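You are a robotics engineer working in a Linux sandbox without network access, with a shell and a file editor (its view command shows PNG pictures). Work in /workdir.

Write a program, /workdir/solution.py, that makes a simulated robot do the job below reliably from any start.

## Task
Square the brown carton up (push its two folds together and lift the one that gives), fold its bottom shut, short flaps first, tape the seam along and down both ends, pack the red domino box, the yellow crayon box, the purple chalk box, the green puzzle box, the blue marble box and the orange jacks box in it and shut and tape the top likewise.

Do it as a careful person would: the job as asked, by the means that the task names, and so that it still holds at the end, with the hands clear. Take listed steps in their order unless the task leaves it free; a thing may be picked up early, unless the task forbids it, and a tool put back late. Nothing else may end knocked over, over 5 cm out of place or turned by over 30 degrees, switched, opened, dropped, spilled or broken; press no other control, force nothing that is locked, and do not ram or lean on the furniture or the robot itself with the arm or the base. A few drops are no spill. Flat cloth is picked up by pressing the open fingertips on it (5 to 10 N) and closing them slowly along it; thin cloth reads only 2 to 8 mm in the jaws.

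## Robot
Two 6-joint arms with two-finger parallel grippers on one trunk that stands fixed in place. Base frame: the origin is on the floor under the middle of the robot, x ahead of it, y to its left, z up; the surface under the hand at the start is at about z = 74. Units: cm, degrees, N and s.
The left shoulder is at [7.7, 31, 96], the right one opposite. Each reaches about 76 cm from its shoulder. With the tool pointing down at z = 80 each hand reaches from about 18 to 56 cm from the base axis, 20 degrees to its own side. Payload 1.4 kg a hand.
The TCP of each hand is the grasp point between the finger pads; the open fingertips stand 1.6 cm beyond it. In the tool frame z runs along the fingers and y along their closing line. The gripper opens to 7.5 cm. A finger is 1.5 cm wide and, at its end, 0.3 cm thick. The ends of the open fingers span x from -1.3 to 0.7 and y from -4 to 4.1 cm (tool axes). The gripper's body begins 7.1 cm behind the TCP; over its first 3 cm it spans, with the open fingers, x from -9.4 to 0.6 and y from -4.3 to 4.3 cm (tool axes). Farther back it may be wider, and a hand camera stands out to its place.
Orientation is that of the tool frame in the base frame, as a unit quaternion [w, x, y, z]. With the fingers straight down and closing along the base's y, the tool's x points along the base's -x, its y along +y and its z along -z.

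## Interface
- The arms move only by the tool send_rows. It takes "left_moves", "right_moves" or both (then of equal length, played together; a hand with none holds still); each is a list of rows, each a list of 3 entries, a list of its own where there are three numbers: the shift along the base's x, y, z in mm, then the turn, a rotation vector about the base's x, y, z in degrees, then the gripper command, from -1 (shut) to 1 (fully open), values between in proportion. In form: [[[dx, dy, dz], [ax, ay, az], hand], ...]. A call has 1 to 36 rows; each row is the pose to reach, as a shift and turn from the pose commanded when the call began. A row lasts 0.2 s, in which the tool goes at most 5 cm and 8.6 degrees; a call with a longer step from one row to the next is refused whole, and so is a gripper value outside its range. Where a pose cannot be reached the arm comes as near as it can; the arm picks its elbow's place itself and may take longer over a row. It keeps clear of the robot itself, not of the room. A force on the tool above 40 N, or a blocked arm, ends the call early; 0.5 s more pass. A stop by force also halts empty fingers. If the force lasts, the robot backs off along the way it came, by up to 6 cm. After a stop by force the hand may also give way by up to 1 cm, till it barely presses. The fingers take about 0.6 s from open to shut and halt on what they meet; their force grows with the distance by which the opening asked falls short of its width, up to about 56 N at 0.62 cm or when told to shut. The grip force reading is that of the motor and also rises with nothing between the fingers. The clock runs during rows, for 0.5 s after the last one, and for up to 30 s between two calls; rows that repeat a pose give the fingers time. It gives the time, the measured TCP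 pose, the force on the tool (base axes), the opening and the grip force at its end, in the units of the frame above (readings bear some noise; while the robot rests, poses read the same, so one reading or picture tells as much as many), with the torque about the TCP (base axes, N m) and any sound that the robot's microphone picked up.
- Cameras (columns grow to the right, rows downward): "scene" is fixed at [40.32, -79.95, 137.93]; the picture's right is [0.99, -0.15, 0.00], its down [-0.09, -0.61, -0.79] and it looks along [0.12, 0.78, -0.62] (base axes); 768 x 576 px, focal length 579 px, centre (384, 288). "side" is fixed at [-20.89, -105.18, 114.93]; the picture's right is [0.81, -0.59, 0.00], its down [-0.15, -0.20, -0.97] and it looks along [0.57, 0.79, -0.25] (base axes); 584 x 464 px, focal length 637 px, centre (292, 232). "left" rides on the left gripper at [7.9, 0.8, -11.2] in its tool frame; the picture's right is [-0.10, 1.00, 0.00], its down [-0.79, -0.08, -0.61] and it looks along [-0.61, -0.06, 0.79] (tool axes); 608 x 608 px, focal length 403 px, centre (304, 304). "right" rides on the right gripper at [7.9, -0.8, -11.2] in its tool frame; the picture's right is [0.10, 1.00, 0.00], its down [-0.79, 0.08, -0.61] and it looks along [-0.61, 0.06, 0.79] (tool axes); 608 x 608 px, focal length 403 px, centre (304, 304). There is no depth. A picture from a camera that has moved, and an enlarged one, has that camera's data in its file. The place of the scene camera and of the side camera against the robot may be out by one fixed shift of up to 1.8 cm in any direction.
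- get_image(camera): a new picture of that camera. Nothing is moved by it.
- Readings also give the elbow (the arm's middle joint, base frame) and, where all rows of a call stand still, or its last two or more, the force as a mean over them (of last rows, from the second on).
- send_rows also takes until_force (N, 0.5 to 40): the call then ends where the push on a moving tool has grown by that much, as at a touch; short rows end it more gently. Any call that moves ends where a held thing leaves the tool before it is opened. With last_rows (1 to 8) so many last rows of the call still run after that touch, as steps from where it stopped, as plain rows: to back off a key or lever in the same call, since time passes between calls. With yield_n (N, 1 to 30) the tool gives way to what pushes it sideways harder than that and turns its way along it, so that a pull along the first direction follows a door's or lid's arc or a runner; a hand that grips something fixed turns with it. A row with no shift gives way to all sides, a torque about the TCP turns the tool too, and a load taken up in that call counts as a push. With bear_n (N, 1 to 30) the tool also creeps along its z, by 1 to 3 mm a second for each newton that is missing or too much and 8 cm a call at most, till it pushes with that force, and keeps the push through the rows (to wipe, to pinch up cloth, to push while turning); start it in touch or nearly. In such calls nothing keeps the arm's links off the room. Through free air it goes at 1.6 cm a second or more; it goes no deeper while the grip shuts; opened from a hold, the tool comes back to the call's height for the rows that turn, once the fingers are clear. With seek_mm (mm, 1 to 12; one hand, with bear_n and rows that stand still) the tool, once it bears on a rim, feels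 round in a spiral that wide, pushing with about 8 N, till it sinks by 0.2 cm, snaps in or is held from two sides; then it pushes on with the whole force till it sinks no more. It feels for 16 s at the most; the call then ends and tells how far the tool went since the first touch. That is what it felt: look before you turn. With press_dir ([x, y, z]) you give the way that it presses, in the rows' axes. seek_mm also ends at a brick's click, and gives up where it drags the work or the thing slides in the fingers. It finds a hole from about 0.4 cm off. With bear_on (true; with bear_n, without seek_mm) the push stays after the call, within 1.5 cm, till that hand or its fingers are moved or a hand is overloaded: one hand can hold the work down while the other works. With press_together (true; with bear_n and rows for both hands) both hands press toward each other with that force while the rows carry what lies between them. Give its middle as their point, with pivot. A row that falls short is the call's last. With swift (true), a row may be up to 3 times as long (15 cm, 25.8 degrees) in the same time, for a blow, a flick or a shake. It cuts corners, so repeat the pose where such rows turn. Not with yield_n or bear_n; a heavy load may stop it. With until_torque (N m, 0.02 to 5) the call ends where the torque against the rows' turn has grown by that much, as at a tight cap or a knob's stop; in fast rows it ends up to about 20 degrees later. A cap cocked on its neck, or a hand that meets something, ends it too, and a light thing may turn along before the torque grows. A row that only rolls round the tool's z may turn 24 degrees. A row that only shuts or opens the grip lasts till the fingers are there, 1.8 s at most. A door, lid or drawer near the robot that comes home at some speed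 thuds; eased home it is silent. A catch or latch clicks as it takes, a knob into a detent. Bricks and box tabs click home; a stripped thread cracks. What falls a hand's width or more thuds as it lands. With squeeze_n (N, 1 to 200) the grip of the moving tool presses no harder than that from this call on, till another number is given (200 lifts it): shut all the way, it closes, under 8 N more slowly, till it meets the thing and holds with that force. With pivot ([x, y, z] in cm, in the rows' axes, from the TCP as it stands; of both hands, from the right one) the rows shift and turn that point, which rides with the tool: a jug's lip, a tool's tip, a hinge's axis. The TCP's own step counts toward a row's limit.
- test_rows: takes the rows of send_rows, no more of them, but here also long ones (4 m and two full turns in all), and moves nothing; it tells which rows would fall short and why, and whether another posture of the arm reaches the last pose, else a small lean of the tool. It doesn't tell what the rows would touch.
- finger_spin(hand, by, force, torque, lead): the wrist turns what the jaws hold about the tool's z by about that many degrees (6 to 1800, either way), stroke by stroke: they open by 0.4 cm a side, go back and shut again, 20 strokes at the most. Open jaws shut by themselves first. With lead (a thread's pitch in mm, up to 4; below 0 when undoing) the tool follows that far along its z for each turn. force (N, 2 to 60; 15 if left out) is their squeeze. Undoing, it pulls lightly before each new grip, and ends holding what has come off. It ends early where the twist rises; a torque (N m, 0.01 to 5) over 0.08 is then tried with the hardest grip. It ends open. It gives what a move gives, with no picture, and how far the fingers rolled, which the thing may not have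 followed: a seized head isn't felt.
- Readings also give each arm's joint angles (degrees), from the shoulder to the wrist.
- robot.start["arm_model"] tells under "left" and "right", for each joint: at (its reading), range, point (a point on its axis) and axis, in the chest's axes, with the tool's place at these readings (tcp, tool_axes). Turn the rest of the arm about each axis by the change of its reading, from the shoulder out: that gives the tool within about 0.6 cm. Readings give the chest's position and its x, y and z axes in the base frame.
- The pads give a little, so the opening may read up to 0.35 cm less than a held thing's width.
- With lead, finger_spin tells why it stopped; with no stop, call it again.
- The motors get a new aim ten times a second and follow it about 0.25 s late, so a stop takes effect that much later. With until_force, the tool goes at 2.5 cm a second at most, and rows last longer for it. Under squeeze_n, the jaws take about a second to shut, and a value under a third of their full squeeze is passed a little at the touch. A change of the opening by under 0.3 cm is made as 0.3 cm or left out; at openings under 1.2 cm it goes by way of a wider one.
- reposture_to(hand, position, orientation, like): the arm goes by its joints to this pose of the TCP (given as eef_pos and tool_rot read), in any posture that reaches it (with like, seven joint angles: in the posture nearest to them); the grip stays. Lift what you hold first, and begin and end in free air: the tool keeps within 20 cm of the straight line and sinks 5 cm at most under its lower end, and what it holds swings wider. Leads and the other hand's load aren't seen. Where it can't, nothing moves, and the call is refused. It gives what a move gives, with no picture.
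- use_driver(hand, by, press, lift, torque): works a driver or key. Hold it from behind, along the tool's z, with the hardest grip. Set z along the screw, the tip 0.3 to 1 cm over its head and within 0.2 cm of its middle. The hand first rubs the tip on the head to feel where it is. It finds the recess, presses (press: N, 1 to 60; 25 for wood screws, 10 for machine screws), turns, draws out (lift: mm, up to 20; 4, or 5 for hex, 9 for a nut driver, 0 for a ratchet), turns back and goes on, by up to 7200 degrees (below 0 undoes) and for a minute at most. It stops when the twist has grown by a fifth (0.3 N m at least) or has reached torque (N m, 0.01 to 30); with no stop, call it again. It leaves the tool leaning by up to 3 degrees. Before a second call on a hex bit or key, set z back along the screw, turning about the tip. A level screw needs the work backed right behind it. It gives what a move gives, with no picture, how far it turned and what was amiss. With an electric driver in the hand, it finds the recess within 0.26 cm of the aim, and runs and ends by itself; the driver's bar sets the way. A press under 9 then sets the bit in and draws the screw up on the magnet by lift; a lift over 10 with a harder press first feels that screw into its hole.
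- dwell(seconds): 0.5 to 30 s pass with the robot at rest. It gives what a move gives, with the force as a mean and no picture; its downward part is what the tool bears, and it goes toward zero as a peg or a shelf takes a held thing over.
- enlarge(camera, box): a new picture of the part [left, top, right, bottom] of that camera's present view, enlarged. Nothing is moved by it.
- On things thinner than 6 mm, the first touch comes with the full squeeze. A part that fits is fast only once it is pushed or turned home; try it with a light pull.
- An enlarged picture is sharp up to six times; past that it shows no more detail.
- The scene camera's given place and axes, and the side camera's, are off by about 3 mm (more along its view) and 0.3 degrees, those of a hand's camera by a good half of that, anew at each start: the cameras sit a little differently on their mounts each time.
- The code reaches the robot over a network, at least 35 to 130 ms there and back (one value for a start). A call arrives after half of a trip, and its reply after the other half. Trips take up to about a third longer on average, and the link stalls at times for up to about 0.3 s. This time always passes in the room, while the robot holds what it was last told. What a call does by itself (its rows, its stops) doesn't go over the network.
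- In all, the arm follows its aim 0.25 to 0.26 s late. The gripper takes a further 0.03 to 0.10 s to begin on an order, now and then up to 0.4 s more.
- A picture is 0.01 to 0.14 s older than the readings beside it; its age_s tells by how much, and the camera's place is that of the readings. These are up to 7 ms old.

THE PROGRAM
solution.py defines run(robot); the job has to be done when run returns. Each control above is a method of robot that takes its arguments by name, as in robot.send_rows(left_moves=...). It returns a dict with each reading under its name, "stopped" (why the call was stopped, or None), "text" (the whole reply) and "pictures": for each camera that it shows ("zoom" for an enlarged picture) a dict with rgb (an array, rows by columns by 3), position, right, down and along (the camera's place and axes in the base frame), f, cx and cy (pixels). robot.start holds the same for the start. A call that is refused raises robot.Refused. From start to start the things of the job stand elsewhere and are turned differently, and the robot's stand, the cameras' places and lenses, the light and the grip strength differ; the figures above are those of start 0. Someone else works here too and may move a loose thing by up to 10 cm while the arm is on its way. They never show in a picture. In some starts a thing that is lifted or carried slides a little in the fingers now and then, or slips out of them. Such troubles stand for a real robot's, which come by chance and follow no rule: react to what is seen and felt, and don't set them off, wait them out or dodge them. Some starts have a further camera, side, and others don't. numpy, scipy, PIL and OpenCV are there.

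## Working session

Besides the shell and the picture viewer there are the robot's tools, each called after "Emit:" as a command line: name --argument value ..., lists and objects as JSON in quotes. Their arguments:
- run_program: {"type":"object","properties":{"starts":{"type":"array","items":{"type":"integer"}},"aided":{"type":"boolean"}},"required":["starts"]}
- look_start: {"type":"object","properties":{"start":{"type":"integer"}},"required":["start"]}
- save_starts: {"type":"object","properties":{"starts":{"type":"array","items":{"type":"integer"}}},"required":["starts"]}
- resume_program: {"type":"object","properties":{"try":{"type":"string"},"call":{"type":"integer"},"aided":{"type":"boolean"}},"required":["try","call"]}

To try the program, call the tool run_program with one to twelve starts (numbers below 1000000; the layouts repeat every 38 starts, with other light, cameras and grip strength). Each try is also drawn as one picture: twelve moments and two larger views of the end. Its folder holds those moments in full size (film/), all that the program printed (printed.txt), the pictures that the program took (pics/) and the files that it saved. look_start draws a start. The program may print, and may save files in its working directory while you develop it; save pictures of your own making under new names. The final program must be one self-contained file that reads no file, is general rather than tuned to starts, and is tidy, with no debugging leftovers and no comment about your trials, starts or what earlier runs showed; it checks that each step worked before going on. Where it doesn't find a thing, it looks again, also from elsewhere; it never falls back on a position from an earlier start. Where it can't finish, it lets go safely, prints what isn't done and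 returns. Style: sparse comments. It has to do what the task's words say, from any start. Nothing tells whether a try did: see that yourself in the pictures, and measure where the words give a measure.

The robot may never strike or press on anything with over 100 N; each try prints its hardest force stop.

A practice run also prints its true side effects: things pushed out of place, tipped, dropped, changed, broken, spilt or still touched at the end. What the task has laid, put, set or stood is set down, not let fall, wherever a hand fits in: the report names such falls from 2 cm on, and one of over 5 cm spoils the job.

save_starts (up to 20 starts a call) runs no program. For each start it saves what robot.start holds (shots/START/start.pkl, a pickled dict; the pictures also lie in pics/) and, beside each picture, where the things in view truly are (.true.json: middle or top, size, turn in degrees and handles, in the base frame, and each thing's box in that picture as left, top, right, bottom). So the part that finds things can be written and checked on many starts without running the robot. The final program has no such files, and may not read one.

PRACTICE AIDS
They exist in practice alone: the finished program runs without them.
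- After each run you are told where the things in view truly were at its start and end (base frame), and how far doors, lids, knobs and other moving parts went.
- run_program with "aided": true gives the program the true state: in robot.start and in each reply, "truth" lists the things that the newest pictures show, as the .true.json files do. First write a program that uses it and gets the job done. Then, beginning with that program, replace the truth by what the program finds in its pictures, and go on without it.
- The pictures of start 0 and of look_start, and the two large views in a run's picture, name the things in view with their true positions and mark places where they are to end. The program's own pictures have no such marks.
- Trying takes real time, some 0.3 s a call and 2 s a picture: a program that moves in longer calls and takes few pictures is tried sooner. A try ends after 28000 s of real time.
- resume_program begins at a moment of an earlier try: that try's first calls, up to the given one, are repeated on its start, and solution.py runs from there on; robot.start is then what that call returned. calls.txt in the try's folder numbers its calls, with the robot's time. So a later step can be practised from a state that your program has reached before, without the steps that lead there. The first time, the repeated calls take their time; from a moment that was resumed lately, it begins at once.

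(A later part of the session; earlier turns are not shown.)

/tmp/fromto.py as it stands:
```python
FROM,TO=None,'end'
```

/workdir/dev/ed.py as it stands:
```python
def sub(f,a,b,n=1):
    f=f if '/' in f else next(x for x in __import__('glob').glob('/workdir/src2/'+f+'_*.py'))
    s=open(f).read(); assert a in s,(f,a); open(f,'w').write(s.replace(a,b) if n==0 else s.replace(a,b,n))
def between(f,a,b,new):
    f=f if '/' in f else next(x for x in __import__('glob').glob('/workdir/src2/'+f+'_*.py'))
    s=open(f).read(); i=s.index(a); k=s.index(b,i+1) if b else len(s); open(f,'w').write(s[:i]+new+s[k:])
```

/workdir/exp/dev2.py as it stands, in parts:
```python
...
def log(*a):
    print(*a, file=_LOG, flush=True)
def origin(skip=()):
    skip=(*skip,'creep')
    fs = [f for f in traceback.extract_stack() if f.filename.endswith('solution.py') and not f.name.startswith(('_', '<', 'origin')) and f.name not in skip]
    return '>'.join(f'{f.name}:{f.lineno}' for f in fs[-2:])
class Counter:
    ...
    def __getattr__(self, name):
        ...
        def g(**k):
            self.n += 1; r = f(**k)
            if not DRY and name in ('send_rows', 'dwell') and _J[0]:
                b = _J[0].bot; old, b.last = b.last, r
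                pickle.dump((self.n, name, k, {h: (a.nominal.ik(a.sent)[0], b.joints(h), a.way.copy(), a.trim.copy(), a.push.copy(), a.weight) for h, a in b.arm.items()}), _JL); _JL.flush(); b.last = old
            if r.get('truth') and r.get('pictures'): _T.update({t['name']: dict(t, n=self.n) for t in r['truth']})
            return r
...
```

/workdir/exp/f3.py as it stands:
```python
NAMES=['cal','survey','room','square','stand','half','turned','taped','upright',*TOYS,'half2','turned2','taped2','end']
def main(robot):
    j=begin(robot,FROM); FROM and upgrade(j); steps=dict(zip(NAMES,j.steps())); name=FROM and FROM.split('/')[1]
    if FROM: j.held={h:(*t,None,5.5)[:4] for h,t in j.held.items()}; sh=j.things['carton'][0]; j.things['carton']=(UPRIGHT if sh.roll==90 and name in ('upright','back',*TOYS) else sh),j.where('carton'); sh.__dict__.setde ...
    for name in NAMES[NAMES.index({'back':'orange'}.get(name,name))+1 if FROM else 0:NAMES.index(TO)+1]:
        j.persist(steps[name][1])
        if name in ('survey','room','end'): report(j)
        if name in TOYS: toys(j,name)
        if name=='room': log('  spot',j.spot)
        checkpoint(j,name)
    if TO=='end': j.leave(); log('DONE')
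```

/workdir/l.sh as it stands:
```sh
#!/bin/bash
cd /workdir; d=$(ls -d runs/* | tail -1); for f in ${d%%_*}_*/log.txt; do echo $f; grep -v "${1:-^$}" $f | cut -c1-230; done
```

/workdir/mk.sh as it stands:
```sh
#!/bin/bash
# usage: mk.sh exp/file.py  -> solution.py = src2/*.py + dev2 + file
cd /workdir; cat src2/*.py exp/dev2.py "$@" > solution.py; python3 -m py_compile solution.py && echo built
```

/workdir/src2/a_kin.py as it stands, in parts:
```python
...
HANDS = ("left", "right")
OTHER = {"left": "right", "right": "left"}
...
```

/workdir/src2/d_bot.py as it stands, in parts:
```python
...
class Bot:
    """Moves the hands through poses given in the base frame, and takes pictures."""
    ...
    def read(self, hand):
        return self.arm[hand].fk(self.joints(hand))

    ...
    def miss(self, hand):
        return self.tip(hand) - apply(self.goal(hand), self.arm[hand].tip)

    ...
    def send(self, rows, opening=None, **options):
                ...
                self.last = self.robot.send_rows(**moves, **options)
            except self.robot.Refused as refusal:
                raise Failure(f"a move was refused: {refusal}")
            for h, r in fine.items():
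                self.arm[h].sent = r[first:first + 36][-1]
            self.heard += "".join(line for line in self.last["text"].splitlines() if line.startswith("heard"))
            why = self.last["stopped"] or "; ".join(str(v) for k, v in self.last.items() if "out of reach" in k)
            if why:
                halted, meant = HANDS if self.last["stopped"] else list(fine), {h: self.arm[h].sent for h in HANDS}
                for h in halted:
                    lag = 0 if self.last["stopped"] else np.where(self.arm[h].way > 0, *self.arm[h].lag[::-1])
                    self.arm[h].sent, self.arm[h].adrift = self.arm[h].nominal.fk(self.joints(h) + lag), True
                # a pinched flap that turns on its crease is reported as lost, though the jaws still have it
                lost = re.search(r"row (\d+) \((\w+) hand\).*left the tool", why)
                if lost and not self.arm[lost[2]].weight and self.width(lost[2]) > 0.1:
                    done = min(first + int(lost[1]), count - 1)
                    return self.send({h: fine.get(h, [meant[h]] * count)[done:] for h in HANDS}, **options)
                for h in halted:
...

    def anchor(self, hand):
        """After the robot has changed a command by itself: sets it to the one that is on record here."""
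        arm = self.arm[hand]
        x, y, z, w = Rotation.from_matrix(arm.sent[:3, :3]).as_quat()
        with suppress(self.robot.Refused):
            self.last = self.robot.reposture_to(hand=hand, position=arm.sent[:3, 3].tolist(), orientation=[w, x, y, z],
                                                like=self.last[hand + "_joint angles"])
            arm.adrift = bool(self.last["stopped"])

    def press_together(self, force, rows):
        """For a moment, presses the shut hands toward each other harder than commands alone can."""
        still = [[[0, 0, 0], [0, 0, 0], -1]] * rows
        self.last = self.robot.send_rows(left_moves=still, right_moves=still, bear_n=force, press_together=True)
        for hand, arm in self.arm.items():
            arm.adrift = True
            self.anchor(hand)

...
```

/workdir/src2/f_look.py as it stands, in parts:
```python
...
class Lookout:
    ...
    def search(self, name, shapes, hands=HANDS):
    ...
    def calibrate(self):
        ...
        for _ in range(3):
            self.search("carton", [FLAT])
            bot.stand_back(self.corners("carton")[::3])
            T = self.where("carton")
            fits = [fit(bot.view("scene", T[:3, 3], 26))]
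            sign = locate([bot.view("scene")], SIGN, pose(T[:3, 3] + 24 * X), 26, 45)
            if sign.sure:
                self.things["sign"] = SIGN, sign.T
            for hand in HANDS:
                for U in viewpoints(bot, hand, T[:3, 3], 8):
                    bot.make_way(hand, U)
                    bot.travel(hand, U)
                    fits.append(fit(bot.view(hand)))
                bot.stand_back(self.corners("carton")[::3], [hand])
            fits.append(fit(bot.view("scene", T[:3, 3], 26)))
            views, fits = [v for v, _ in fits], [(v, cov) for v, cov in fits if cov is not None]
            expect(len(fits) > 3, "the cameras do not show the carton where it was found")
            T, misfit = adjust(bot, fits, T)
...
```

Emit:
resume_program --try "102_start13" --call 302

```text
start 13: the program ran to its end; ended at 490 s after 42 calls; force stops 0; side effects: post carton back bottom is still touched; post carton front bottom is still touched; post gun is still touched; picture: runs/104_start13/film.png
truly, at the start (base frame, cm): brown carton middle [43.5, -9.5, 74.2], turned -90.0 degrees; red domino box middle [33.8, 9.5, 75.7], turned -163.0 degrees; brown carton inside top [39.5, -9.5, 81.8], turned -90.0 degrees; yellow crayon box middle [47.8, 13.5, 75.1], turned -129.0 degrees; purple chalk box middle [62.7, 25.8, 75.3], turned -54.0 degrees; green puzzle box middle [60.8, 9.8, 75.8], turned -80.0 degrees; blue marble box middle [43.4, 25.0, 75.8], turned -143.0 degrees; orange jacks box middle [53.0, 33.1, 75.5], turned -38.0 degrees; brown carton front bottom flap middle [35.1, -9.5, 74.2], turned to 0.0 degrees (shut 90.0, open 0.0); brown carton left bottom flap middle [35.5, -6.0, 74.8], turned to 0.0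 degrees (shut 90.0, open 0.0); brown carton back bottom flap middle [35.1, -24.5, 75.1], turned to 0.0 degrees (shut 90.0, open 0.0); brown carton left wall middle [43.5, -6.0, 74.8], turned to 2.0 degrees (shut 90.0, open 0.0); brown carton right bottom flap middle [35.5, -28.0, 74.4], turned to -0.0 degrees (shut 90.0, open 0.0); brown carton back wall middle [43.5, -24.5, 75.1], turned to 178.0 degrees (shut 90.0, open 0.0); pink gift tray middle [45.0, 67.8, 76.5], turned -90.0 degrees; brown carton right wall middle [43.5, -28.0, 74.4], turned to 2.0 degrees (shut 90.0, open 0.0)
truly, at the end (base frame, cm): brown carton middle [38.3, -12.7, 86.1], turned -89.0 degrees; red domino box middle [33.8, 9.5, 75.7], turned -163.0 degrees; brown carton inside top [46.0, -12.6, 90.0], turned -89.0 degrees; yellow crayon box middle [47.8, 13.5, 75.1], turned -129.0 degrees; purple chalk box middle [62.7, 25.8, 75.3], turned -54.0 degrees; green puzzle box middle [60.8, 9.8, 75.8], turned -80.0 degrees; blue marble box middle [43.4, 25.0, 75.8], turned -143.0 degrees; orange jacks box middle [53.0, 33.1, 75.5], turned -38.0 degrees; brown carton left bottom flap middle [46.0, -5.2, 90.3], turned to 89.1 degrees (shut 90.0, open 0.0); brown carton front bottom flap middle [42.0, -12.7, 91.7], turned to 74.9 degrees (shut 90.0, open 0.0); brown carton back bottom flap middle [50.0, -12.4, 91.4], turned to 78.1 degrees (shut 90.0, open 0.0); red tape gun middle [46.6, -37.4, 97.2], turned 101.0 degrees; brown carton left wall middle [45.8, -1.3, 86.1], turned to 90.6 degrees (shut 90.0, open 0.0); brown carton right bottom flap middle [46.0, -19.9, 90.3], turned to 88.9 degrees (shut 90.0, open 0.0); brown carton back wall middle [53.6, -12.4, 86.0], turned to 89.4 degrees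 (shut 90.0, open 0.0); brown carton right wall middle [46.1, -23.7, 86.1], turned to 90.6 degrees (shut 90.0, open 0.0)
truly, parts that move: brown carton front bottom flap turns from 90 (shut) to 0 (open) degrees: 0 at the start, 0 to 90.2 on the way, 74.9 at the end; brown carton left bottom flap turns from 90 (shut) to 0 (open) degrees: 0 at the start, 0 to 90 on the way, 89.1 at the end; brown carton back bottom flap turns from 90 (shut) to 0 (open) degrees: 0 at the start, 0 to 90.3 on the way, 78.1 at the end; brown carton left wall turns from 90 (shut) to 0 (open) degrees: 2 at the start, 2 to 90.7 on the way, 90.6 at the end; brown carton right bottom flap turns from 90 (shut) to 0 (open) degrees: -0 at the start, -0 to 90 on the way, 88.9 at the end; brown carton back wall turns from 90 (shut) to 0 (open) degrees: 178 at the start, 89.3 to 178 on the way, 89.4 at the end; brown carton right wall turns from 90 (shut) to 0 (open) degrees: 2 at the start, 2 to 90.7 on the way, 90.6 at the end; brown carton left top flap turns from 90 (shut) to 0 (open) degrees: -0 at the start, -0 to -0 on the way, -0 at the end
```

```bash
cd /workdir; ./l.sh
```

```text
runs/104_start13/log.txt
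start 443.2  [ 0.6 -2.3 -0.3 -5.7 -0.8 -0.6] [4.1 8.8] [4.5, -3.3, -1.2] [0.02, 0.06, -0.07]
yield 445.1 STOP [ 0.6 -2.7 -0.3 -9.5  0.5  0.5] [ 5.9 12.3] [0.2, -0.3, -1.4] [-0.01, -0.16, -0.01]
     back 447.2  [-0.  -0.5 -2.3 -3.8 -0.8 -0.4] [3.7 6.8] [-3.0, 1.8, -5.1] [0.0, -0.12, -0.02]
grip 449.2 STOP [ 0.8 -2.6 -0.2 -9.1  0.6  0.5] [ 5.6 11.7] [-0.2, 0.3, -2.3] [-0.04, -0.18, 0.0]
     back 451.3  [-0.2 -0.5 -2.2 -4.  -1.  -0.5] [3.7 6.9] [-3.3, 1.2, -6.9] [-0.03, -0.16, -0.1]
torque 453.1 STOP [ 0.6 -2.8 -0.7 -8.6  0.6  0.8] [ 5.9 11.9] [-0.1, 0.1, -0.7] [-0.03, -0.2, 0.0]
     back 455.1  [-0.1 -0.6 -2.2 -4.1 -0.7 -0.1] [3.8 6.9] [-3.9, 0.7, -6.2] [0.02, -0.11, -0.03]
tiny 456.0  [ 0.2 -0.8 -1.7 -4.6 -0.3  0. ] [3.7 7.1] [-2.6, 1.2, -5.0] [0.01, -0.14, -0.06]
  again 456.8  [ 0.  -0.7 -1.9 -4.3 -0.6 -0.1] [3.7 6.9] [-2.1, 0.9, -6.6] [0.01, -0.12, -0.05]
     back 458.9  [-0.1 -0.5 -2.3 -3.8 -0.9 -0.2] [3.7 6.8] [-1.8, 0.7, -5.6] [-0.01, -0.12, -0.06]
quarter 460.2 STOP [ 0.7 -1.4 -0.4 -7.7  0.7  0.6] [4.3 9.3] [-0.1, -2.1, -2.1] [-0.04, -0.16, -0.04]
     back 462.2  [-0.4 -0.8 -2.3 -6.2 -1.2 -0.1] [4.8 9.4] [-1.0, 2.1, -5.7] [0.05, 0.05, -0.13]
still 463.3  [-0.4 -0.8 -2.2 -6.2 -1.3 -0.2] [4.8 9.4] [-1.2, 2.3, -6.7] [0.07, 0.04, -0.09]
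  again 464.1  [-0.4 -0.8 -2.2 -6.3 -1.1 -0.2] [4.8 9.4] [-2.0, 2.9, -5.6] [0.09, 0.08, -0.07]
     back 466.1  [-0.4 -0.9 -2.2 -6.2 -1.4 -0.2] [4.8 9.3] [-2.2, 2.0, -6.3] [0.07, 0.06, -0.09]
overshoot 468.4  [-0.5 -1.9 -3.2 -3.2 -1.2  0. ] [5.2 8.3] [0.0, 1.3, -7.9] [-0.01, -0.14, -0.07]
  again 469.3  [-0.5 -1.9 -3.1 -3.2 -1.   0. ] [5.2 8.2] [-1.4, 1.3, -8.2] [-0.01, -0.13, -0.06]
     back 471.4  [-0.2 -0.4 -2.7 -3.2 -1.1 -0.5] [3.7 6.5] [-3.9, 1.5, -6.4] [0.01, -0.1, -0.08]
away 472.5  [-0.4 -0.2 -3.2 -2.1 -1.8 -0.5] [3.6 5.9] [-3.1, 2.1, -6.9] [-0.02, -0.17, -0.08]
  again 473.4  [-0.3 -0.3 -3.1 -3.  -1.1 -0.4] [3.9 6.6] [-3.8, 3.9, -7.1] [-0.02, -0.13, -0.08]
     back 475.4  [ 0.2 -2.2 -0.3 -5.9  0.   0.6] [4.  8.1] [4.3, -1.7, -2.3] [0.01, 0.04, 0.0]
y 476.3  [ 0.2 -2.8  0.1 -5.3  1.4  0.5] [3.9 8. ] [4.3, -1.5, -2.6] [-0.04, 0.05, -0.04]
  again 477.2  [-0.1 -2.7  0.  -5.4 -0.2  0.4] [3.9 7.9] [4.6, -1.5, -2.4] [0.05, 0.04, 0.04]
     back 479.3  [-0.2 -0.7 -1.4 -6.  -1.2  0.4] [4.  8.1] [-0.4, 1.5, -2.9] [0.02, -0.02, -0.07]
up 480.1  [-0.3 -1.6 -3.  -2.8 -1.2  0.4] [4.6 7.3] [-0.1, 0.4, -8.0] [-0.03, -0.11, -0.09]
  again 481.0  [-0.3 -1.7 -2.4 -3.6 -1.2  0.4] [4.5 7.6] [-0.1, 0.9, -7.7] [-0.08, -0.16, -0.05]
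     back 483.0  [-0.2 -0.7 -0.3 -6.1 -1.1  0.4] [3.1 7. ] [1.4, 0.4, -1.1] [0.03, 0.07, -0.06]
pitch 484.5 STOP [-0.4 -0.7 -0.5 -9.4 -0.9  0.8] [ 4.6 10.3] [0.1, 0.0, -1.5] [-0.06, -0.17, 0.0]
     back 486.5  [-0.2 -1.5 -2.9 -3.3 -0.8 -0.4] [4.6 7.8] [-0.7, 0.9, -7.4] [0.0, -0.12, -0.03]
down 487.9 STOP [-0.2 -0.6 -0.3 -8.1 -0.7 -0.2] [3.8 9. ] [-0.5, -0.7, -2.2] [-0.02, -0.14, -0.01]
     back 489.9  [-0.2 -2.  -2.9 -4.7 -0.8 -0.4] [5.5 9.7] [-0.3, 0.9, -7.9] [0.02, -0.01, -0.03]
```

```bash
cd /workdir; cat > /tmp/e.py <<'E'
exec(open('/workdir/dev/ed.py').read())
sub('d','''            if why:
                halted, meant =''','''            if why and not self.resume(why, min(36, count - first)):
                halted, meant =''')
sub('d','''    def anchor(self, hand):''','''    def resume(self, why, rows):
        """A soft wrist that ends a call under a light load passes for blocked; then the commands are given anew."""
        blocked = re.search(rf"row {rows} \\((\\w+) hand\\): the arm was blocked", why)
        arm = blocked and self.arm[blocked[1]]
        if not arm or not (arm.weight or np.any(arm.push)) or np.linalg.norm(self.miss(arm.name)) > 4.5:
            return False
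        for hand in (OTHER[arm.name], arm.name):
            self.anchor(hand)
        return not any(arm.adrift for arm in self.arm.values())

    def anchor(self, hand):''')
sub('d','''        x, y, z, w = Rotation.from_matrix(arm.sent[:3, :3]).as_quat()
''','''        arm.adrift, (x, y, z, w) = True, Rotation.from_matrix(arm.sent[:3, :3]).as_quat()
''')
sub('d','''        for hand, arm in self.arm.items():
            arm.adrift = True
            self.anchor(hand)''','''        for hand in HANDS:
            self.anchor(hand)''')
sub('/workdir/exp/dev2.py','a.push.copy(), a.weight) for h','a.push.copy(), a.weight, r[h+"_contact_force"], r["stopped"]) for h')
E
python3 /tmp/e.py; cat >> exp/dev2.py <<'E'
_resume=Bot.resume
def _resumed(self,why,rows):
    m={h:self.miss(h).round(1) for h in HANDS}; ok=_resume(self,why,rows)
    if 'blocked' in why: log('  !! RESUME',ok,origin(('play','move','press','settle','travel','send')),why[:30],m,{h:self.miss(h).round(1) for h in HANDS})
    return ok
Bot.resume=_resumed
E
grep -n "tape \|see .*tape_half" runs/102_start10/log.txt | head -8 | cut -c1-200; ls runs/102_start10/s*tape_half* | head -5; grep "^  see\|FAIL" runs/102_start18/log.txt | tail -14 | cut -c1-200; grep -A12 "^241 " runs/102_start18/trace.txt | cut -c1-120
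```

```text
19:  see fold_and_tape:2306>tape_half:2278 (43.6,-12.1,-85)->(44.0,-12.1,-85) r-90 w90 n459 sh0.56 sc0.25 v2 | [36.7, -12.7, 86.1] yaw -85.0 tilt 91 wall 88.5 bbf=90 fbf=90 lbf=90 rbf=90
20:  tape [ 0.8 14.8] rips 8 True
23:  see fold_and_tape:2306>tape_half:2278 (44.0,-12.1,-85)->(44.1,-12.1,-85) r-90 w90 n455 sh0.58 sc0.22 v2 | [36.8, -12.7, 86.1] yaw -85.0 tilt 91 wall 88.5 bbf=90 fbf=90 lbf=90 rbf=90
24:  tape [ 0.8 14.8] rips 8 True
27:  see fold_and_tape:2306>tape_half:2278 (44.1,-12.1,-85)->(44.1,-12.1,-85) r-90 w90 n460 sh0.59 sc0.24 v2 | [36.8, -12.7, 86.1] yaw -85.0 tilt 91 wall 88.5 bbf=90 fbf=90 lbf=90 rbf=90
28:  tape [ 0.8 14.8] rips 9 True
29:  !! FAIL fold_and_tape:2306>tape_half:2282 the tape does not stick
33:  see fold_and_tape:2306>tape_half:2278 (43.6,-12.3,-87)->(43.9,-12.3,-88) r-90 w90 n458 sh0.55 sc0.20 v2 | [36.9, -12.7, 86.1] yaw -86.0 tilt 90 wall 88.5 bbf=90 fbf=90 lbf=90 rbf=90
runs/102_start10/s056_tape_half_right.pk
runs/102_start10/s056_tape_half_right.png
runs/102_start10/s064_tape_half_right.pk
runs/102_start10/s064_tape_half_right.png
runs/102_start10/s072_tape_half_right.pk
  see square:1908>lay_out:1512 (47.0,-24.0,-90)->(47.3,-24.1,-90) r0 w2 n280 sh0.97 sc0.95 v1 | [46.2, -16.3, 74.2] yaw -90.0 tilt 0 wall 2.0 
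  see stand:2066>set_on_end:2058 (43.0,-13.0,-90)->(43.3,-12.7,-89) r-90 w90 n399 sh0.87 sc0.50 v1 | [34.5, -12.4, 86.1] yaw -88.0 tilt 90 wall 88.4 
  see fold_and_tape:2300>fold_short_flaps:2108 (43.3,-12.7,-89)->(43.3,-13.0,-87) r-90 w90 n265 sh0.85 sc0.49 v1 | [34.5, -12.9, 86.1] yaw -87.0 tilt 90 wall 88.5 lbf=65 rbf=62
  !! FAIL fold_and_tape:2302>fold_far_flap:2201 stopped in row 10 (left hand): the arm was blocked; the commanded pose is now the measured one
  see g:2652>recover:2410 (43.3,-13.0,-87)->(42.7,-12.0,-84) r-90 w90 n875 sh0.59 sc0.43 v3 | [33.9, -12.7, 86.1] yaw -83.0 tilt 90 wall 90.6 bbf=31 lbf=86 rbf=84
  !! FAIL fold_and_tape:2302>fold_far_flap:2196 the fingers have missed the far flap's end
  see g:2652>recover:2410 (42.7,-12.2,-84)->(43.0,-14.8,-89) r-90 w90 n841 sh0.63 sc0.44 v3 | [34.2, -15.0, 86.1] yaw -88.0 tilt 90 wall 90.6 bbf=31 lbf=86 rbf=84
  !! FAIL fold_and_tape:2302>fold_far_flap:2196 the fingers have missed the far flap's end
  see g:2652>recover:2410 (43.0,-14.8,-89)->(43.3,-15.1,-90) r-90 w90 n897 sh0.64 sc0.47 v3 | [34.5, -14.8, 86.1] yaw -90.0 tilt 90 wall 90.6 bbf=31 lbf=86 rbf=84
  !! FAIL fold_and_tape:2302>fold_far_flap:2196 the fingers have missed the far flap's end
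  see g:2652>recover:2410 (43.3,-15.1,-90)->(43.4,-17.7,-95) r-90 w90 n825 sh0.61 sc0.44 v3 | [34.6, -17.0, 86.1] yaw -94.0 tilt 90 wall 90.6 bbf=31 lbf=86 rbf=84
  see slide:1609>clamp:1587 (43.0,-13.0,-90)->(43.9,-13.2,-90) r-90 w90 n899 sh0.60 sc0.40 v3 | [35.1, -13.1, 86.1] yaw -89.0 tilt 90 wall 90.6 bbf=31 lbf=86 rbf=84
  !! FAIL fold_and_tape:2302>fold_far_flap:2196 the fingers have missed the far flap's end
241 fold_and_tape:2302>fold_far_flap:2201 l [45.  -4.9 92.2] e[0. 0. 0.] r0 w0.29
242 let_go:1378>jaws:839 l [45.2 -4.9 93.1] e[0.2 0.  0.9] r2 w3.02
243 recover:2400>let_go:1381 l [45.4 -4.8 93.5] e[0.2 0.1 0.4] r1 w3.02
244 let_go:1378>jaws:839 r [ 44.2 -24.2  96.5] e[0. 0. 0.] r0 w2.99
245 recover:2400>let_go:1381 r [ 44.3 -24.4  96.3] e[ 0.1 -0.2 -0.2] r0 w2.99
246 let_go:1383>back_off:831 l [44.4 -2.5 96.2] e[-0.2 -0.  -0.6] r1 w2.99
247 let_go:1383>back_off:831 r [ 42.8 -25.8 100.9] e[ 0.1 -0.1  0. ] r0 w2.99
249 stand_back:925>travel:898 l [ 30.1  15.8 100.5] e[ 0.1  0.  -0. ] r0 w2.99
251 stand_back:925>travel:898 r [ 23.6 -20.5 100.2] e[ 0.2 -0.1 -0.1] r1 w2.99
253 glance:1096>travel:898 l [ 30.4   1.9 101.5] e[ 0.2  0.  -0.1] r0 w2.99
256 glance:1096>travel:898 r [ 28.7 -20.1 105.5] e[ 0.2 -0.2  0.1] r1 w2.99
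259 fold_far_flap:2188>jaws:839 l [ 30.3   1.9 101.4] e[ 0.2  0.  -0.2] r0 w3.48
260 approach:1484>travel:898 l [43.6  2.  95.3] e[-0.3  0.  -0.7] r1 w3.48
```

```bash
cd /workdir; ls; wc -l src2/*.py; cat go.sh; cat s.sh; ls runs | tail -20
```

```text
__pycache__
dev
dry.sh
exp
go.sh
l.sh
mk.sh
o.sh
pics
runs
s.sh
shots
solution.py
src
src2
start0
t.sh
v.sh
   208 src2/a_kin.py
   298 src2/b_see.py
    68 src2/c_things.py
   418 src2/d_bot.py
    76 src2/e_cal.py
   169 src2/f_look.py
   383 src2/g_hand.py
   227 src2/h_gun.py
   625 src2/i_job.py
  2472 total
#!/bin/bash
# usage: go.sh FROM|- TO [file]
cd /workdir; f=$([ "$1" = - ] && echo None || echo "'$1'"); echo "FROM,TO=$f,'$2'" > /tmp/fromto.py; ./mk.sh ${3:-exp/f3.py} /tmp/fromto.py
[ "$1" != - ] && grep "CHECKPOINT ${1#*/} " runs/${1%/*}/log.txt
#!/bin/bash
# summary of runs: s.sh 083 084 ...
cd /workdir; for n in "${@:-$(ls runs | tail -1 | cut -c1-3)}"; do for d in runs/${n}_*; do echo "== $d: $(grep CHECKPOINT $d/log.txt | tail -1)"; awk '/CHECKPOINT/{c=$2; next} /!! (FAIL|REACH)|ABORT|DONE|TOY|  tape /{print "  [" c "]" substr($0,1,175)}' $d/log.txt | grep -v "${EX:-zzzz}"; done; done
100_start14
100_start15
100_start16
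100_start17
100_start18
100_start19
101_start10
101_start12
101_start16
101_start19
102_start10
102_start13
102_start16
102_start18
102_start19
102_start20
102_start21
102_start22
103_start13
104_start13
```

```bash
cd /workdir; cat src2/d_bot.py
```

```text
# ---------------------------------------------------------------- motion

FINGER = np.array([(0.7, 0, 1.6), (-1.3, 0, 1.6), (0.7, 0.3, 1.6), (-1.3, 0.3, 1.6), (0.7, 0, -0.5), (-3.2, 0, -0.5),
                   (-1, 1.0, -0.5), (0.7, 0, -3), (-5.6, 0, -3), (-1.5, 2.0, -3), (0.7, 0, -6.5), (-8.8, 0, -6.5),
                   (-0.5, 3.3, -6.5), (-4, 3.5, -6.5)])
PALM = np.array([(x, y, z) for x in (-9.4, -4.4, 0.6) for y in (-4.5, 0, 4.5) for z in (-7.1, -11)])
LENS, SIGHT = vec(7.9, 0, -11.2), unit(vec(-0.61, 0, 0.79))
FINGER_EDGES = [(0, 4), (4, 7), (7, 10), (1, 5), (5, 8), (8, 11), (2, 6), (3, 6), (6, 9), (9, 12), (9, 13), (13, 11)]
MOST_LEAD = 9.9
TRUNK_FRONT, TRUNK_TOP = 18.0, 87.0
TRUNK = np.array(list(product((-8, TRUNK_FRONT), (-40, 40), (80, TRUNK_TOP))))


@lru_cache(maxsize=None)
def outline(opening):
    """Points strewn over the hand, in the tool's frame."""
    finger = np.vstack([np.linspace(FINGER[i], FINGER[j], 4) for i, j in FINGER_EDGES]) + (0, opening / 2, 0)
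    camera = LENS + 1.6 * np.vstack([np.eye(3), -np.eye(3)])
    neck = [(-4.4 + 3.8 * cosd(a), 3.8 * sind(a), z) for a in range(0, 360, 45) for z in (-14, -18)]
    return np.vstack([finger, finger * (1, -1, 1), PALM, camera, np.linspace(LENS, (1, 0, -12), 4), neck])


class Arm(Linkage):
    """What one arm is meant to do, and the command that makes its soft joints do it."""

    def __init__(self, hand):
        super().__init__(hand)
        self.name, self.nominal, self.mount = hand, Linkage(hand), np.zeros(6)
        self.goal = self.sent = self.turning = None
        self.adrift = False
        self.opening, self.push, self.way, self.trim = 7.5, np.zeros(3), np.zeros(6), np.zeros(6)
        self.lag = np.array([-STICTION, STICTION])
        self.carry()

    def carry(self, shape=None, grip=np.eye(4), weight=0.0, tip=FINGERTIP):
        """What the hand holds, the tool's pose in that thing's frame, its weight and the tool's point that counts."""
        self.load = apply(inv(grip), shape.rows[::3, 0]) if shape else np.zeros((0, 3))
        self.grip, self.weight, self.tip = grip, weight, tip

    def strength(self, T, push):
        """The share of this push that the arm can give before it counts as blocked."""
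        q = self.ik(T)[0]
        return min(1.0, MOST_LEAD / (gap(self.fk(q + self.give(q, push, self.tip)), self.fk(q))[0] + 1e-6))

    def command(self, T, push):
        q, push = self.ik(T)[0], push * self.strength(T, push)
        moved = np.abs(q - self.turning) > 0.15
        self.way = np.where(moved, np.sign(q - self.turning), self.way)
        self.turning = np.where(moved, q, self.turning)
        lead = self.give(q, push, self.tip)
        if self.weight:
            lead += self.give(q, Z * self.weight, apply(inv(self.grip), 2.5 * Z))
        q = np.clip(q + lead + self.trim + np.where(self.way > 0, self.lag[1], self.lag[0]), Q_LOW, Q_HIGH)
        q[2] = max(q[2], FORE_BEND + 6)
        return self.nominal.fk(q)

    def learn(self, before, now):
        """Notes by how much each joint has stopped short of its command, after a move through free air."""
        short = np.clip(self.nominal.ik(self.sent)[0] - now, -2.5, 2.5)
        for side, sign in enumerate((-1, 1)):
            telling = (self.way == sign) & ((now - before) * sign > 2)
            self.lag[side] += 0.35 * telling * (short - self.lag[side])

    def pieces(self, q, opening):
        """The arm as convex pieces, each of points and a radius."""
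        shoulder, elbow, pitch, wrist, T = self.chain(q)
        fingers = [(apply(T, (FINGER + (0, opening / 2, 0)) * (1, s, 1)), 0.0) for s in (-1, 1)]
        links = ((apply(T, (-4.4, 0, -12)), wrist, 3.8, 2), (wrist, pitch, 4.6, 3), (pitch, elbow, 3.8, 6),
                 (elbow, shoulder, 4.3, 6), (apply(T, LENS), apply(T, (1, 0, -13)), 1.6, 3))
        return fingers + [(apply(T, PALM), 0.0)] + [(np.linspace(a, b, n), r) for a, b, r, n in links]

    def from_trunk(self, q):
        balls = self.balls(q)
        balls = balls[np.linalg.norm(balls[:, :3] - self.base, axis=1) > 12]
        off = balls[:, [0, 2]] - (TRUNK_FRONT, TRUNK_TOP)
        return (np.linalg.norm(off.clip(0), axis=1) + off.max(1).clip(None, 0) - balls[:, 3] / 2).min()

    def balls(self, q, opening=None):
        pieces = self.pieces(q, self.opening if opening is None else opening) + [(apply(self.fk(q), self.load), 0.0)]
        return np.vstack([np.column_stack([pts, np.full(len(pts), r)]) for pts, r in pieces])


def distance(balls, others):
    return (np.linalg.norm(balls[:, None, :3] - others[:, :3], axis=2) - balls[:, 3:] - others[:, 3]).min()


class Bot:
    """Moves the hands through poses given in the base frame, and takes pictures."""

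    def __init__(self, robot):
        self.robot, self.last, self.heard = robot, robot.start, ""
        self.arm = {h: Arm(h) for h in HANDS}
        self.scene, self.scene_error = robot.start["pictures"]["scene"], np.zeros(6)
        self.obstacles, self.gains, self.table = {}, {}, None
        for h, arm in self.arm.items():
            arm.opening, arm.turning = self.width(h), self.joints(h)
            arm.sent, arm.goal = self.reported(h), self.read(h)

    def reported(self, hand):
        w, x, y, z = self.last[hand + "_tool_rot"]
        return pose(self.last[hand + "_eef_pos"], Rotation.from_quat([x, y, z, w]).as_matrix())

    def joints(self, hand):
        return self.arm[hand].nominal.ik(self.reported(hand))[0]

    def read(self, hand):
        return self.arm[hand].fk(self.joints(hand))

    def goal(self, hand):
        return self.arm[hand].goal

    def width(self, hand):
        return float(self.last[hand + "_gripper_width"])

    def tip(self, hand):
        return apply(self.read(hand), self.arm[hand].tip)

    def miss(self, hand):
        return self.tip(hand) - apply(self.goal(hand), self.arm[hand].tip)

    def idle(self, hands=HANDS):
        return [h for h in hands if not np.any(self.arm[h].push)]

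    def cramped(self, hand, T):
        """Whether this command takes the arm close to the trunk or to the other arm."""
        return self.room(hand, self.arm[hand].nominal.ik(T)[0], but=("table", *self.obstacles)) < 1.5

    def send(self, rows, opening=None, **options):
        """Sends commands as they are, splitting long steps. Returns the reason if they were cut short."""
        rows = {h: [self.arm[h].sent] + r for h, r in rows.items()}
        fine = {h: [] for h in rows}
        for i in range(1, len(next(iter(rows.values())))):
            steps = np.array([gap(r[i - 1], r[i]) for r in rows.values()]) / (4.9, 8.4)
            n = max(1, int(np.ceil(steps.max())))
            for h, r in rows.items():
                fine[h] += [blend(r[i - 1], r[i], (k + 1) / n) for k in range(n)]
        count, grips = len(next(iter(fine.values()))), {}
        for h in fine:
            arm = self.arm[h]
            old, arm.opening = arm.opening, (opening or {}).get(h, arm.opening)
            grips[h] = np.clip(2 * np.linspace(old, arm.opening, count + 1)[1:] / 7.5 - 1, -1, 1)
        for first in range(0, count, 36):
            moves = {}
            for h, r in fine.items():
                arm = self.arm[h]
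                moves[h + "_moves"] = [[(10 * (T[:3, 3] - arm.sent[:3, 3])).tolist(),
                                        to_rotvec(T[:3, :3] @ arm.sent[:3, :3].T).tolist(), float(grip)]
                                       for T, grip in zip(r[first:first + 36], grips[h][first:])]
            try:
                if any(self.cramped(h, T) for h, r in fine.items() for T in r[first:first + 36][::-2]):
                    verdict = self.robot.test_rows(**moves)["text"]
                    expect("fall short" not in verdict, verdict)
                self.last = self.robot.send_rows(**moves, **options)
            except self.robot.Refused as refusal:
                raise Failure(f"a move was refused: {refusal}")
            for h, r in fine.items():
                self.arm[h].sent = r[first:first + 36][-1]
            self.heard += "".join(line for line in self.last["text"].splitlines() if line.startswith("heard"))
            why = self.last["stopped"] or "; ".join(str(v) for k, v in self.last.items() if "out of reach" in k)
            if why and not self.resume(why, min(36, count - first)):
                halted, meant = HANDS if self.last["stopped"] else list(fine), {h: self.arm[h].sent for h in HANDS}
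                for h in halted:
                    lag = 0 if self.last["stopped"] else np.where(self.arm[h].way > 0, *self.arm[h].lag[::-1])
                    self.arm[h].sent, self.arm[h].adrift = self.arm[h].nominal.fk(self.joints(h) + lag), True
                # a pinched flap that turns on its crease is reported as lost, though the jaws still have it
                lost = re.search(r"row (\d+) \((\w+) hand\).*left the tool", why)
                if lost and not self.arm[lost[2]].weight and self.width(lost[2]) > 0.1:
                    done = min(first + int(lost[1]), count - 1)
                    return self.send({h: fine.get(h, [meant[h]] * count)[done:] for h in HANDS}, **options)
                for h in halted:
                    self.arm[h].goal, self.arm[h].push, self.arm[h].trim = self.read(h), np.zeros(3), np.zeros(6)
                return why
        return None

    def resume(self, why, rows):
        """A soft wrist that ends a call under a light load passes for blocked; then the commands are given anew."""
        blocked = re.search(rf"row {rows} \((\w+) hand\): the arm was blocked", why)
        arm = blocked and self.arm[blocked[1]]
        if not arm or not (arm.weight or np.any(arm.push)) or np.linalg.norm(self.miss(arm.name)) > 4.5:
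            return False
        for hand in (OTHER[arm.name], arm.name):
            self.anchor(hand)
        return not any(arm.adrift for arm in self.arm.values())

    def anchor(self, hand):
        """After the robot has changed a command by itself: sets it to the one that is on record here."""
        arm = self.arm[hand]
        arm.adrift, (x, y, z, w) = True, Rotation.from_matrix(arm.sent[:3, :3]).as_quat()
        with suppress(self.robot.Refused):
            self.last = self.robot.reposture_to(hand=hand, position=arm.sent[:3, 3].tolist(), orientation=[w, x, y, z],
                                                like=self.last[hand + "_joint angles"])
            arm.adrift = bool(self.last["stopped"])

    def press_together(self, force, rows):
        """For a moment, presses the shut hands toward each other harder than commands alone can."""
        still = [[[0, 0, 0], [0, 0, 0], -1]] * rows
        self.last = self.robot.send_rows(left_moves=still, right_moves=still, bear_n=force, press_together=True)
        for hand in HANDS:
            self.anchor(hand)

    def play(self, poses, push=None, **options):
        """One row for each pose; a hand's push changes evenly to the new one on the way."""
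        poses = {**{h: [self.goal(h)] for h in push or {}}, **poses}
        count, rows = max(len(p) for p in poses.values()), {}
        for h, path in poses.items():
            arm = self.arm[h]
            old, new = arm.push, np.asarray((push or {}).get(h, arm.push), float)
            rows[h] = [arm.command(path[min(i, len(path) - 1)], old + (new - old) * (i + 1) / count)
                       for i in range(count)]
            arm.goal, arm.push = path[-1], new
        why = self.send(rows, **options)
        if why:
            raise Failure(why)

    def move(self, step=2.5, turn=6.0, rows=1, **ways):
        """Straight lines through each hand's waypoints; the hands pass their waypoints together."""
        options = {k: ways.pop(k) for k in list(ways) if k not in HANDS}
        ways = {h: [self.goal(h)] + (w if isinstance(w, list) else [w]) for h, w in ways.items()}
        poses = {h: [] for h in ways}
        for i in range(1, max(len(w) for w in ways.values())):
            ends = {h: (w[min(i - 1, len(w) - 1)], w[min(i, len(w) - 1)]) for h, w in ways.items()}
            n = max(max(gap(*e)[0] / step, gap(*e)[1] / turn) for e in ends.values())
            n = max(rows, int(np.ceil(n - 1e-6)))
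            for h, e in ends.items():
                poses[h] += [self.arm[h].eased(blend(*e, (k + 1) / n), self.arm[h].tip) for k in range(n)]
        if not options and self.idle(poses) == list(poses):
            poses = {h: path + path[-1:] * 2 for h, path in poses.items()}
        self.play(poses, **options)

    def press(self, rows=4, **forces):
        self.play({h: [self.goal(h)] * rows for h in forces}, forces)

    def settle(self, *hands, within=0.2, tries=3):
        """In free air: trims the commands until the tips are where they are meant to be."""
        for _ in range(tries):
            off = [h for h in hands if np.linalg.norm(self.miss(h)) > within]
            if not off:
                break
            for h in off:
                arm = self.arm[h]
                error = arm.ik(arm.goal)[0] - self.joints(h)
                error[np.abs(error) < 0.2 * STICTION + 0.05] = 0
                reverse = error * arm.way < 0
                arm.trim = np.clip(arm.trim + np.where(reverse, 0.3, 0.9) * error, -2.5, 2.5)
                arm.way = np.where(error != 0, np.sign(error), arm.way)
            self.play({h: [self.goal(h)] * 2 for h in off})

    def creep(self, hand, path):
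        """In free air, pose by pose: what the joints fall short by at each is added to the next command."""
        arm = self.arm[hand]
        for T in path:
            self.move(**{hand: T}, step=1.4, turn=3.5)
            if np.linalg.norm(self.miss(hand)) < 2.5:
                arm.trim = np.clip(arm.trim + 0.75 * (arm.ik(arm.goal)[0] - self.joints(hand)), -3, 3)

    def back_off(self, hand):
        """Takes the hand away from what it is close to."""
        arm = self.arm[hand]
        for way in (3.2 * Z - 2.5 * arm.goal[:3, 2], 5 * Z, 5 * Z + 2 * X, 4 * Z + 4 * X):
            arm.goal = self.read(hand)
            if self.room(hand, self.joints(hand)) > 2:
                return
            with suppress(Failure):
                return self.move(**{hand: shifted(arm.goal, way)}, step=1.2)

    def jaws(self, rows=4, squeeze=None, **widths):
        """Sets the openings, in cm."""
        for h, w in widths.items():
            self.arm[h].opening = w
        options = {} if squeeze is None else {"squeeze_n": squeeze}
        if widths:
            self.send({h: [self.arm[h].sent] * rows for h in widths}, **options)

    def room(self, hand, q, opening=None, but=()):
        """How far the arm, at these joint angles, keeps from all else, and its load from the table's edge."""
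        arm, other = self.arm[hand], self.arm[OTHER[hand]]
        balls = arm.balls(q, opening)
        gaps = [distance(balls, other.balls(other.ik(other.goal)[0])) - 4.5, arm.from_trunk(q)]
        gaps += [(shape.clearance(apply(inv(T), balls[:, :3])) - balls[:, 3]).min()
                 for name, (shape, T) in self.obstacles.items() if name not in but]
        if "table" not in but:
            gaps.append((balls[:, 2] - balls[:, 3]).min() - TABLE - 3)
            if arm.weight:
                gaps.append(self.table.inset([(arm.fk(q) @ inv(arm.grip))[:3, 3]]) - 3)
        return min(gaps)

    def route(self, hand, stations, step):
        arm, path = self.arm[hand], [stations[0]]
        for a, b in zip(stations, stations[1:]):
            probe = [arm.fk(a + (b - a) * t) for t in np.linspace(0, 1, 5)]
            n = 4 * max(max(gap(A, B)[0] / step, gap(A, B)[1] / (2 * step)) for A, B in zip(probe, probe[1:]))
            path += list(np.linspace(a, b, int(np.ceil(n)) + 1)[1:])
        return path

    def travel(self, hand, goal, step=3.5):
        """Goes by the joints, over or round whatever is in the way."""
        arm = self.arm[hand]
        ends = [self.goal(hand), arm.eased(goal, arm.tip)]
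        if arm.margin(ends[1]) < -1:
            raise Failure(f"the {hand} hand cannot reach {goal[:3, 3].round()}")
        qs = [arm.ik(T)[0] for T in ends]
        tight = [min(self.room(hand, q), 2.5) - 0.3 for q in qs]

        def aside(T, up, back, out=0):
            U = shifted(T, up * Z + back * unit((arm.base - T[:3, 3]) * (1, 1, 0)) + out * arm.side * Y)
            return arm.ik(arm.eased(U, arm.tip))[0]

        def slack(path, floor):
            least = np.inf
            for i, q in enumerate(path):
                wanted = min(2.5, tight[0] + 0.5 * i, tight[1] + 0.5 * (len(path) - 1 - i))
                least = min(least, self.room(hand, q) - wanted)
                if least < floor:
                    break
            return least

        detours = [(0, 0), (5, 0), (10, 0), (16, 2), (3, 9), (11, 10), (20, 10), (8, 18), (3, 2, 16)]
        best = (-np.inf, None)
        for first, second in sorted(((a, b) for a in detours for b in detours), key=lambda p: sum(p[0] + p[1])):
            vias = [aside(T, *d) for T, d in zip(ends, (first, second)) if any(d)]
            if all((q > Q_LOW).all() and (q < Q_HIGH).all() for q in vias):
                path = self.route(hand, [qs[0], *vias, qs[1]], step)
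                best = max(best, (slack(path, best[0]), path), key=lambda b: b[0])
                if best[0] >= 0:
                    break
        if best[0] < -2:
            raise Failure(f"the {hand} hand finds no free way to {goal[:3, 3].round()}")
        if arm.adrift:
            self.anchor(hand)
        arm.trim = np.zeros(6)
        self.play({hand: [arm.fk(q) for q in best[1][1:]] + [ends[1]] * 3})
        if not arm.weight and not arm.adrift:
            arm.learn(best[1][max(-5, -len(best[1]))], self.joints(hand))

    def veil(self, hand, q, points):
        """The share of the points that the arm, at these joint angles, hides from the scene camera."""
        balls, eye = self.arm[hand].balls(q), np.asarray(self.scene["position"])
        rays = (points - eye) / np.linalg.norm(points - eye, axis=1, keepdims=True)
        off = np.linalg.norm(np.cross(balls[:, None, :3] - eye, rays), axis=2)
        return (off < 1.25 * balls[:, 3:] + 2.5).any(0).mean()

    def rests(self, hand):
        """Joint angles at which the hand is up and out of the way."""
        arm = self.arm[hand]
        turns = [rot(Z, arm.side * azimuth) for azimuth in range(-30, 76, 15)]
        poses = [pose(arm.base + R @ vec(r, 0, 6), R @ aim(leaning(X, 10), -X)) for R in turns for r in (19, 28)]
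        return [q for q, _ in map(arm.ik, poses) if self.room(hand, q) > 5]

    def stand_back(self, points, hands=HANDS):
        """Takes the hands up and out of the scene camera's way to the points."""
        for h in self.idle(hands):
            arm = self.arm[h]
            now = arm.ik(arm.goal)[0]
            choices = [now] * int(self.room(h, now) > 3) + self.rests(h)
            if choices:
                q = min(choices, key=lambda q: self.veil(h, q, points) + 0.002 * gap(arm.fk(q), arm.goal)[0])
                if q is not now:
                    self.travel(h, arm.fk(q))

    def make_way(self, hand, *poses):
        """Takes the other arm back if it is near the hand's way through these poses."""
        arm, other = self.arm[hand], self.arm[OTHER[hand]]
        stations = [arm.ik(arm.eased(T, arm.tip))[0] for T in (arm.goal, *poses)]
        way = np.vstack([arm.balls(a + t * (b - a)) for a, b in zip(stations, stations[1:]) for t in (0.5, 0.75, 1)])
        if self.idle([other.name]) and distance(way, other.balls(other.ik(other.goal)[0])) < 7.5:
            rest = max(self.rests(other.name), default=None,
                       key=lambda q: min(12, distance(way, other.balls(q))) - 0.02 * gap(other.fk(q), other.goal)[0])
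            if rest is not None:
                self.travel(other.name, other.fk(rest))

    def picture(self, camera, around=None, radius=0.0):
        """A new picture; of the scene camera, enlarged about a point."""
        if camera in HANDS:
            self.last = self.robot.dwell(seconds=0.5)
        if around is None or camera != "scene":
            return self.robot.get_image(camera=camera)["pictures"][camera]
        whole = View(self.scene, camera_pose(self.scene))
        height, width = whole.free.shape
        half = np.array([4 / 3, 1]) * whole.f * radius / np.linalg.norm(around - whole.T[:3, 3])
        half *= min(1.0, width / 2 / half[0], height / 2 / half[1])
        middle = np.clip(whole.project(around), half, (width, height) - half)
        box = [int(c) for c in (*(middle - half), *(middle + half))]
        return self.robot.enlarge(camera=camera, box=box)["pictures"]["zoom"]

    def lens(self, view):
        """The true pose of a view's camera, as far as the errors of the robot are known."""
        if view.camera not in HANDS:
            return nudged(view.given, self.scene_error)
        arm = self.arm[view.camera]
        return nudged(arm.fk(view.joints) @ inv(arm.nominal.fk(view.joints)) @ view.given, arm.mount)

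    def view(self, camera, around=None, radius=0.0, picture=None):
        picture = picture or self.picture(camera, around, radius)
        view = View(picture, camera_pose(picture))
        view.camera, view.given = camera, view.T
        view.joints = self.joints(camera) if camera in HANDS else None
        view.T = self.lens(view)
        for h, arm in self.arm.items():
            pieces = arm.pieces(self.joints(h), self.width(h))
            for pts, radius in pieces[:3] if h == camera else pieces:
                view.cover(pts, 1.25 * radius + (0.6 if h == camera else 1.2))
        if self.gains.get(camera) is None:
            self.gains[camera] = view.cast()
        view.develop(np.ones(3) if self.gains[camera] is None else self.gains[camera])
        return view


def camera_pose(picture):
    left, _, right = np.linalg.svd(np.column_stack([picture[k] for k in ("right", "down", "along")]).astype(float))
    return pose(picture["position"], left @ right)


def watching(target, eye, side):
    """The tool's pose with its camera at the eye and the target in the free upper half of the picture."""
    sight = rot(Y, 14) @ SIGHT
    return reaching(eye, aim(np.asarray(target) - eye, side) @ aim(sight, X).T, LENS)
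```

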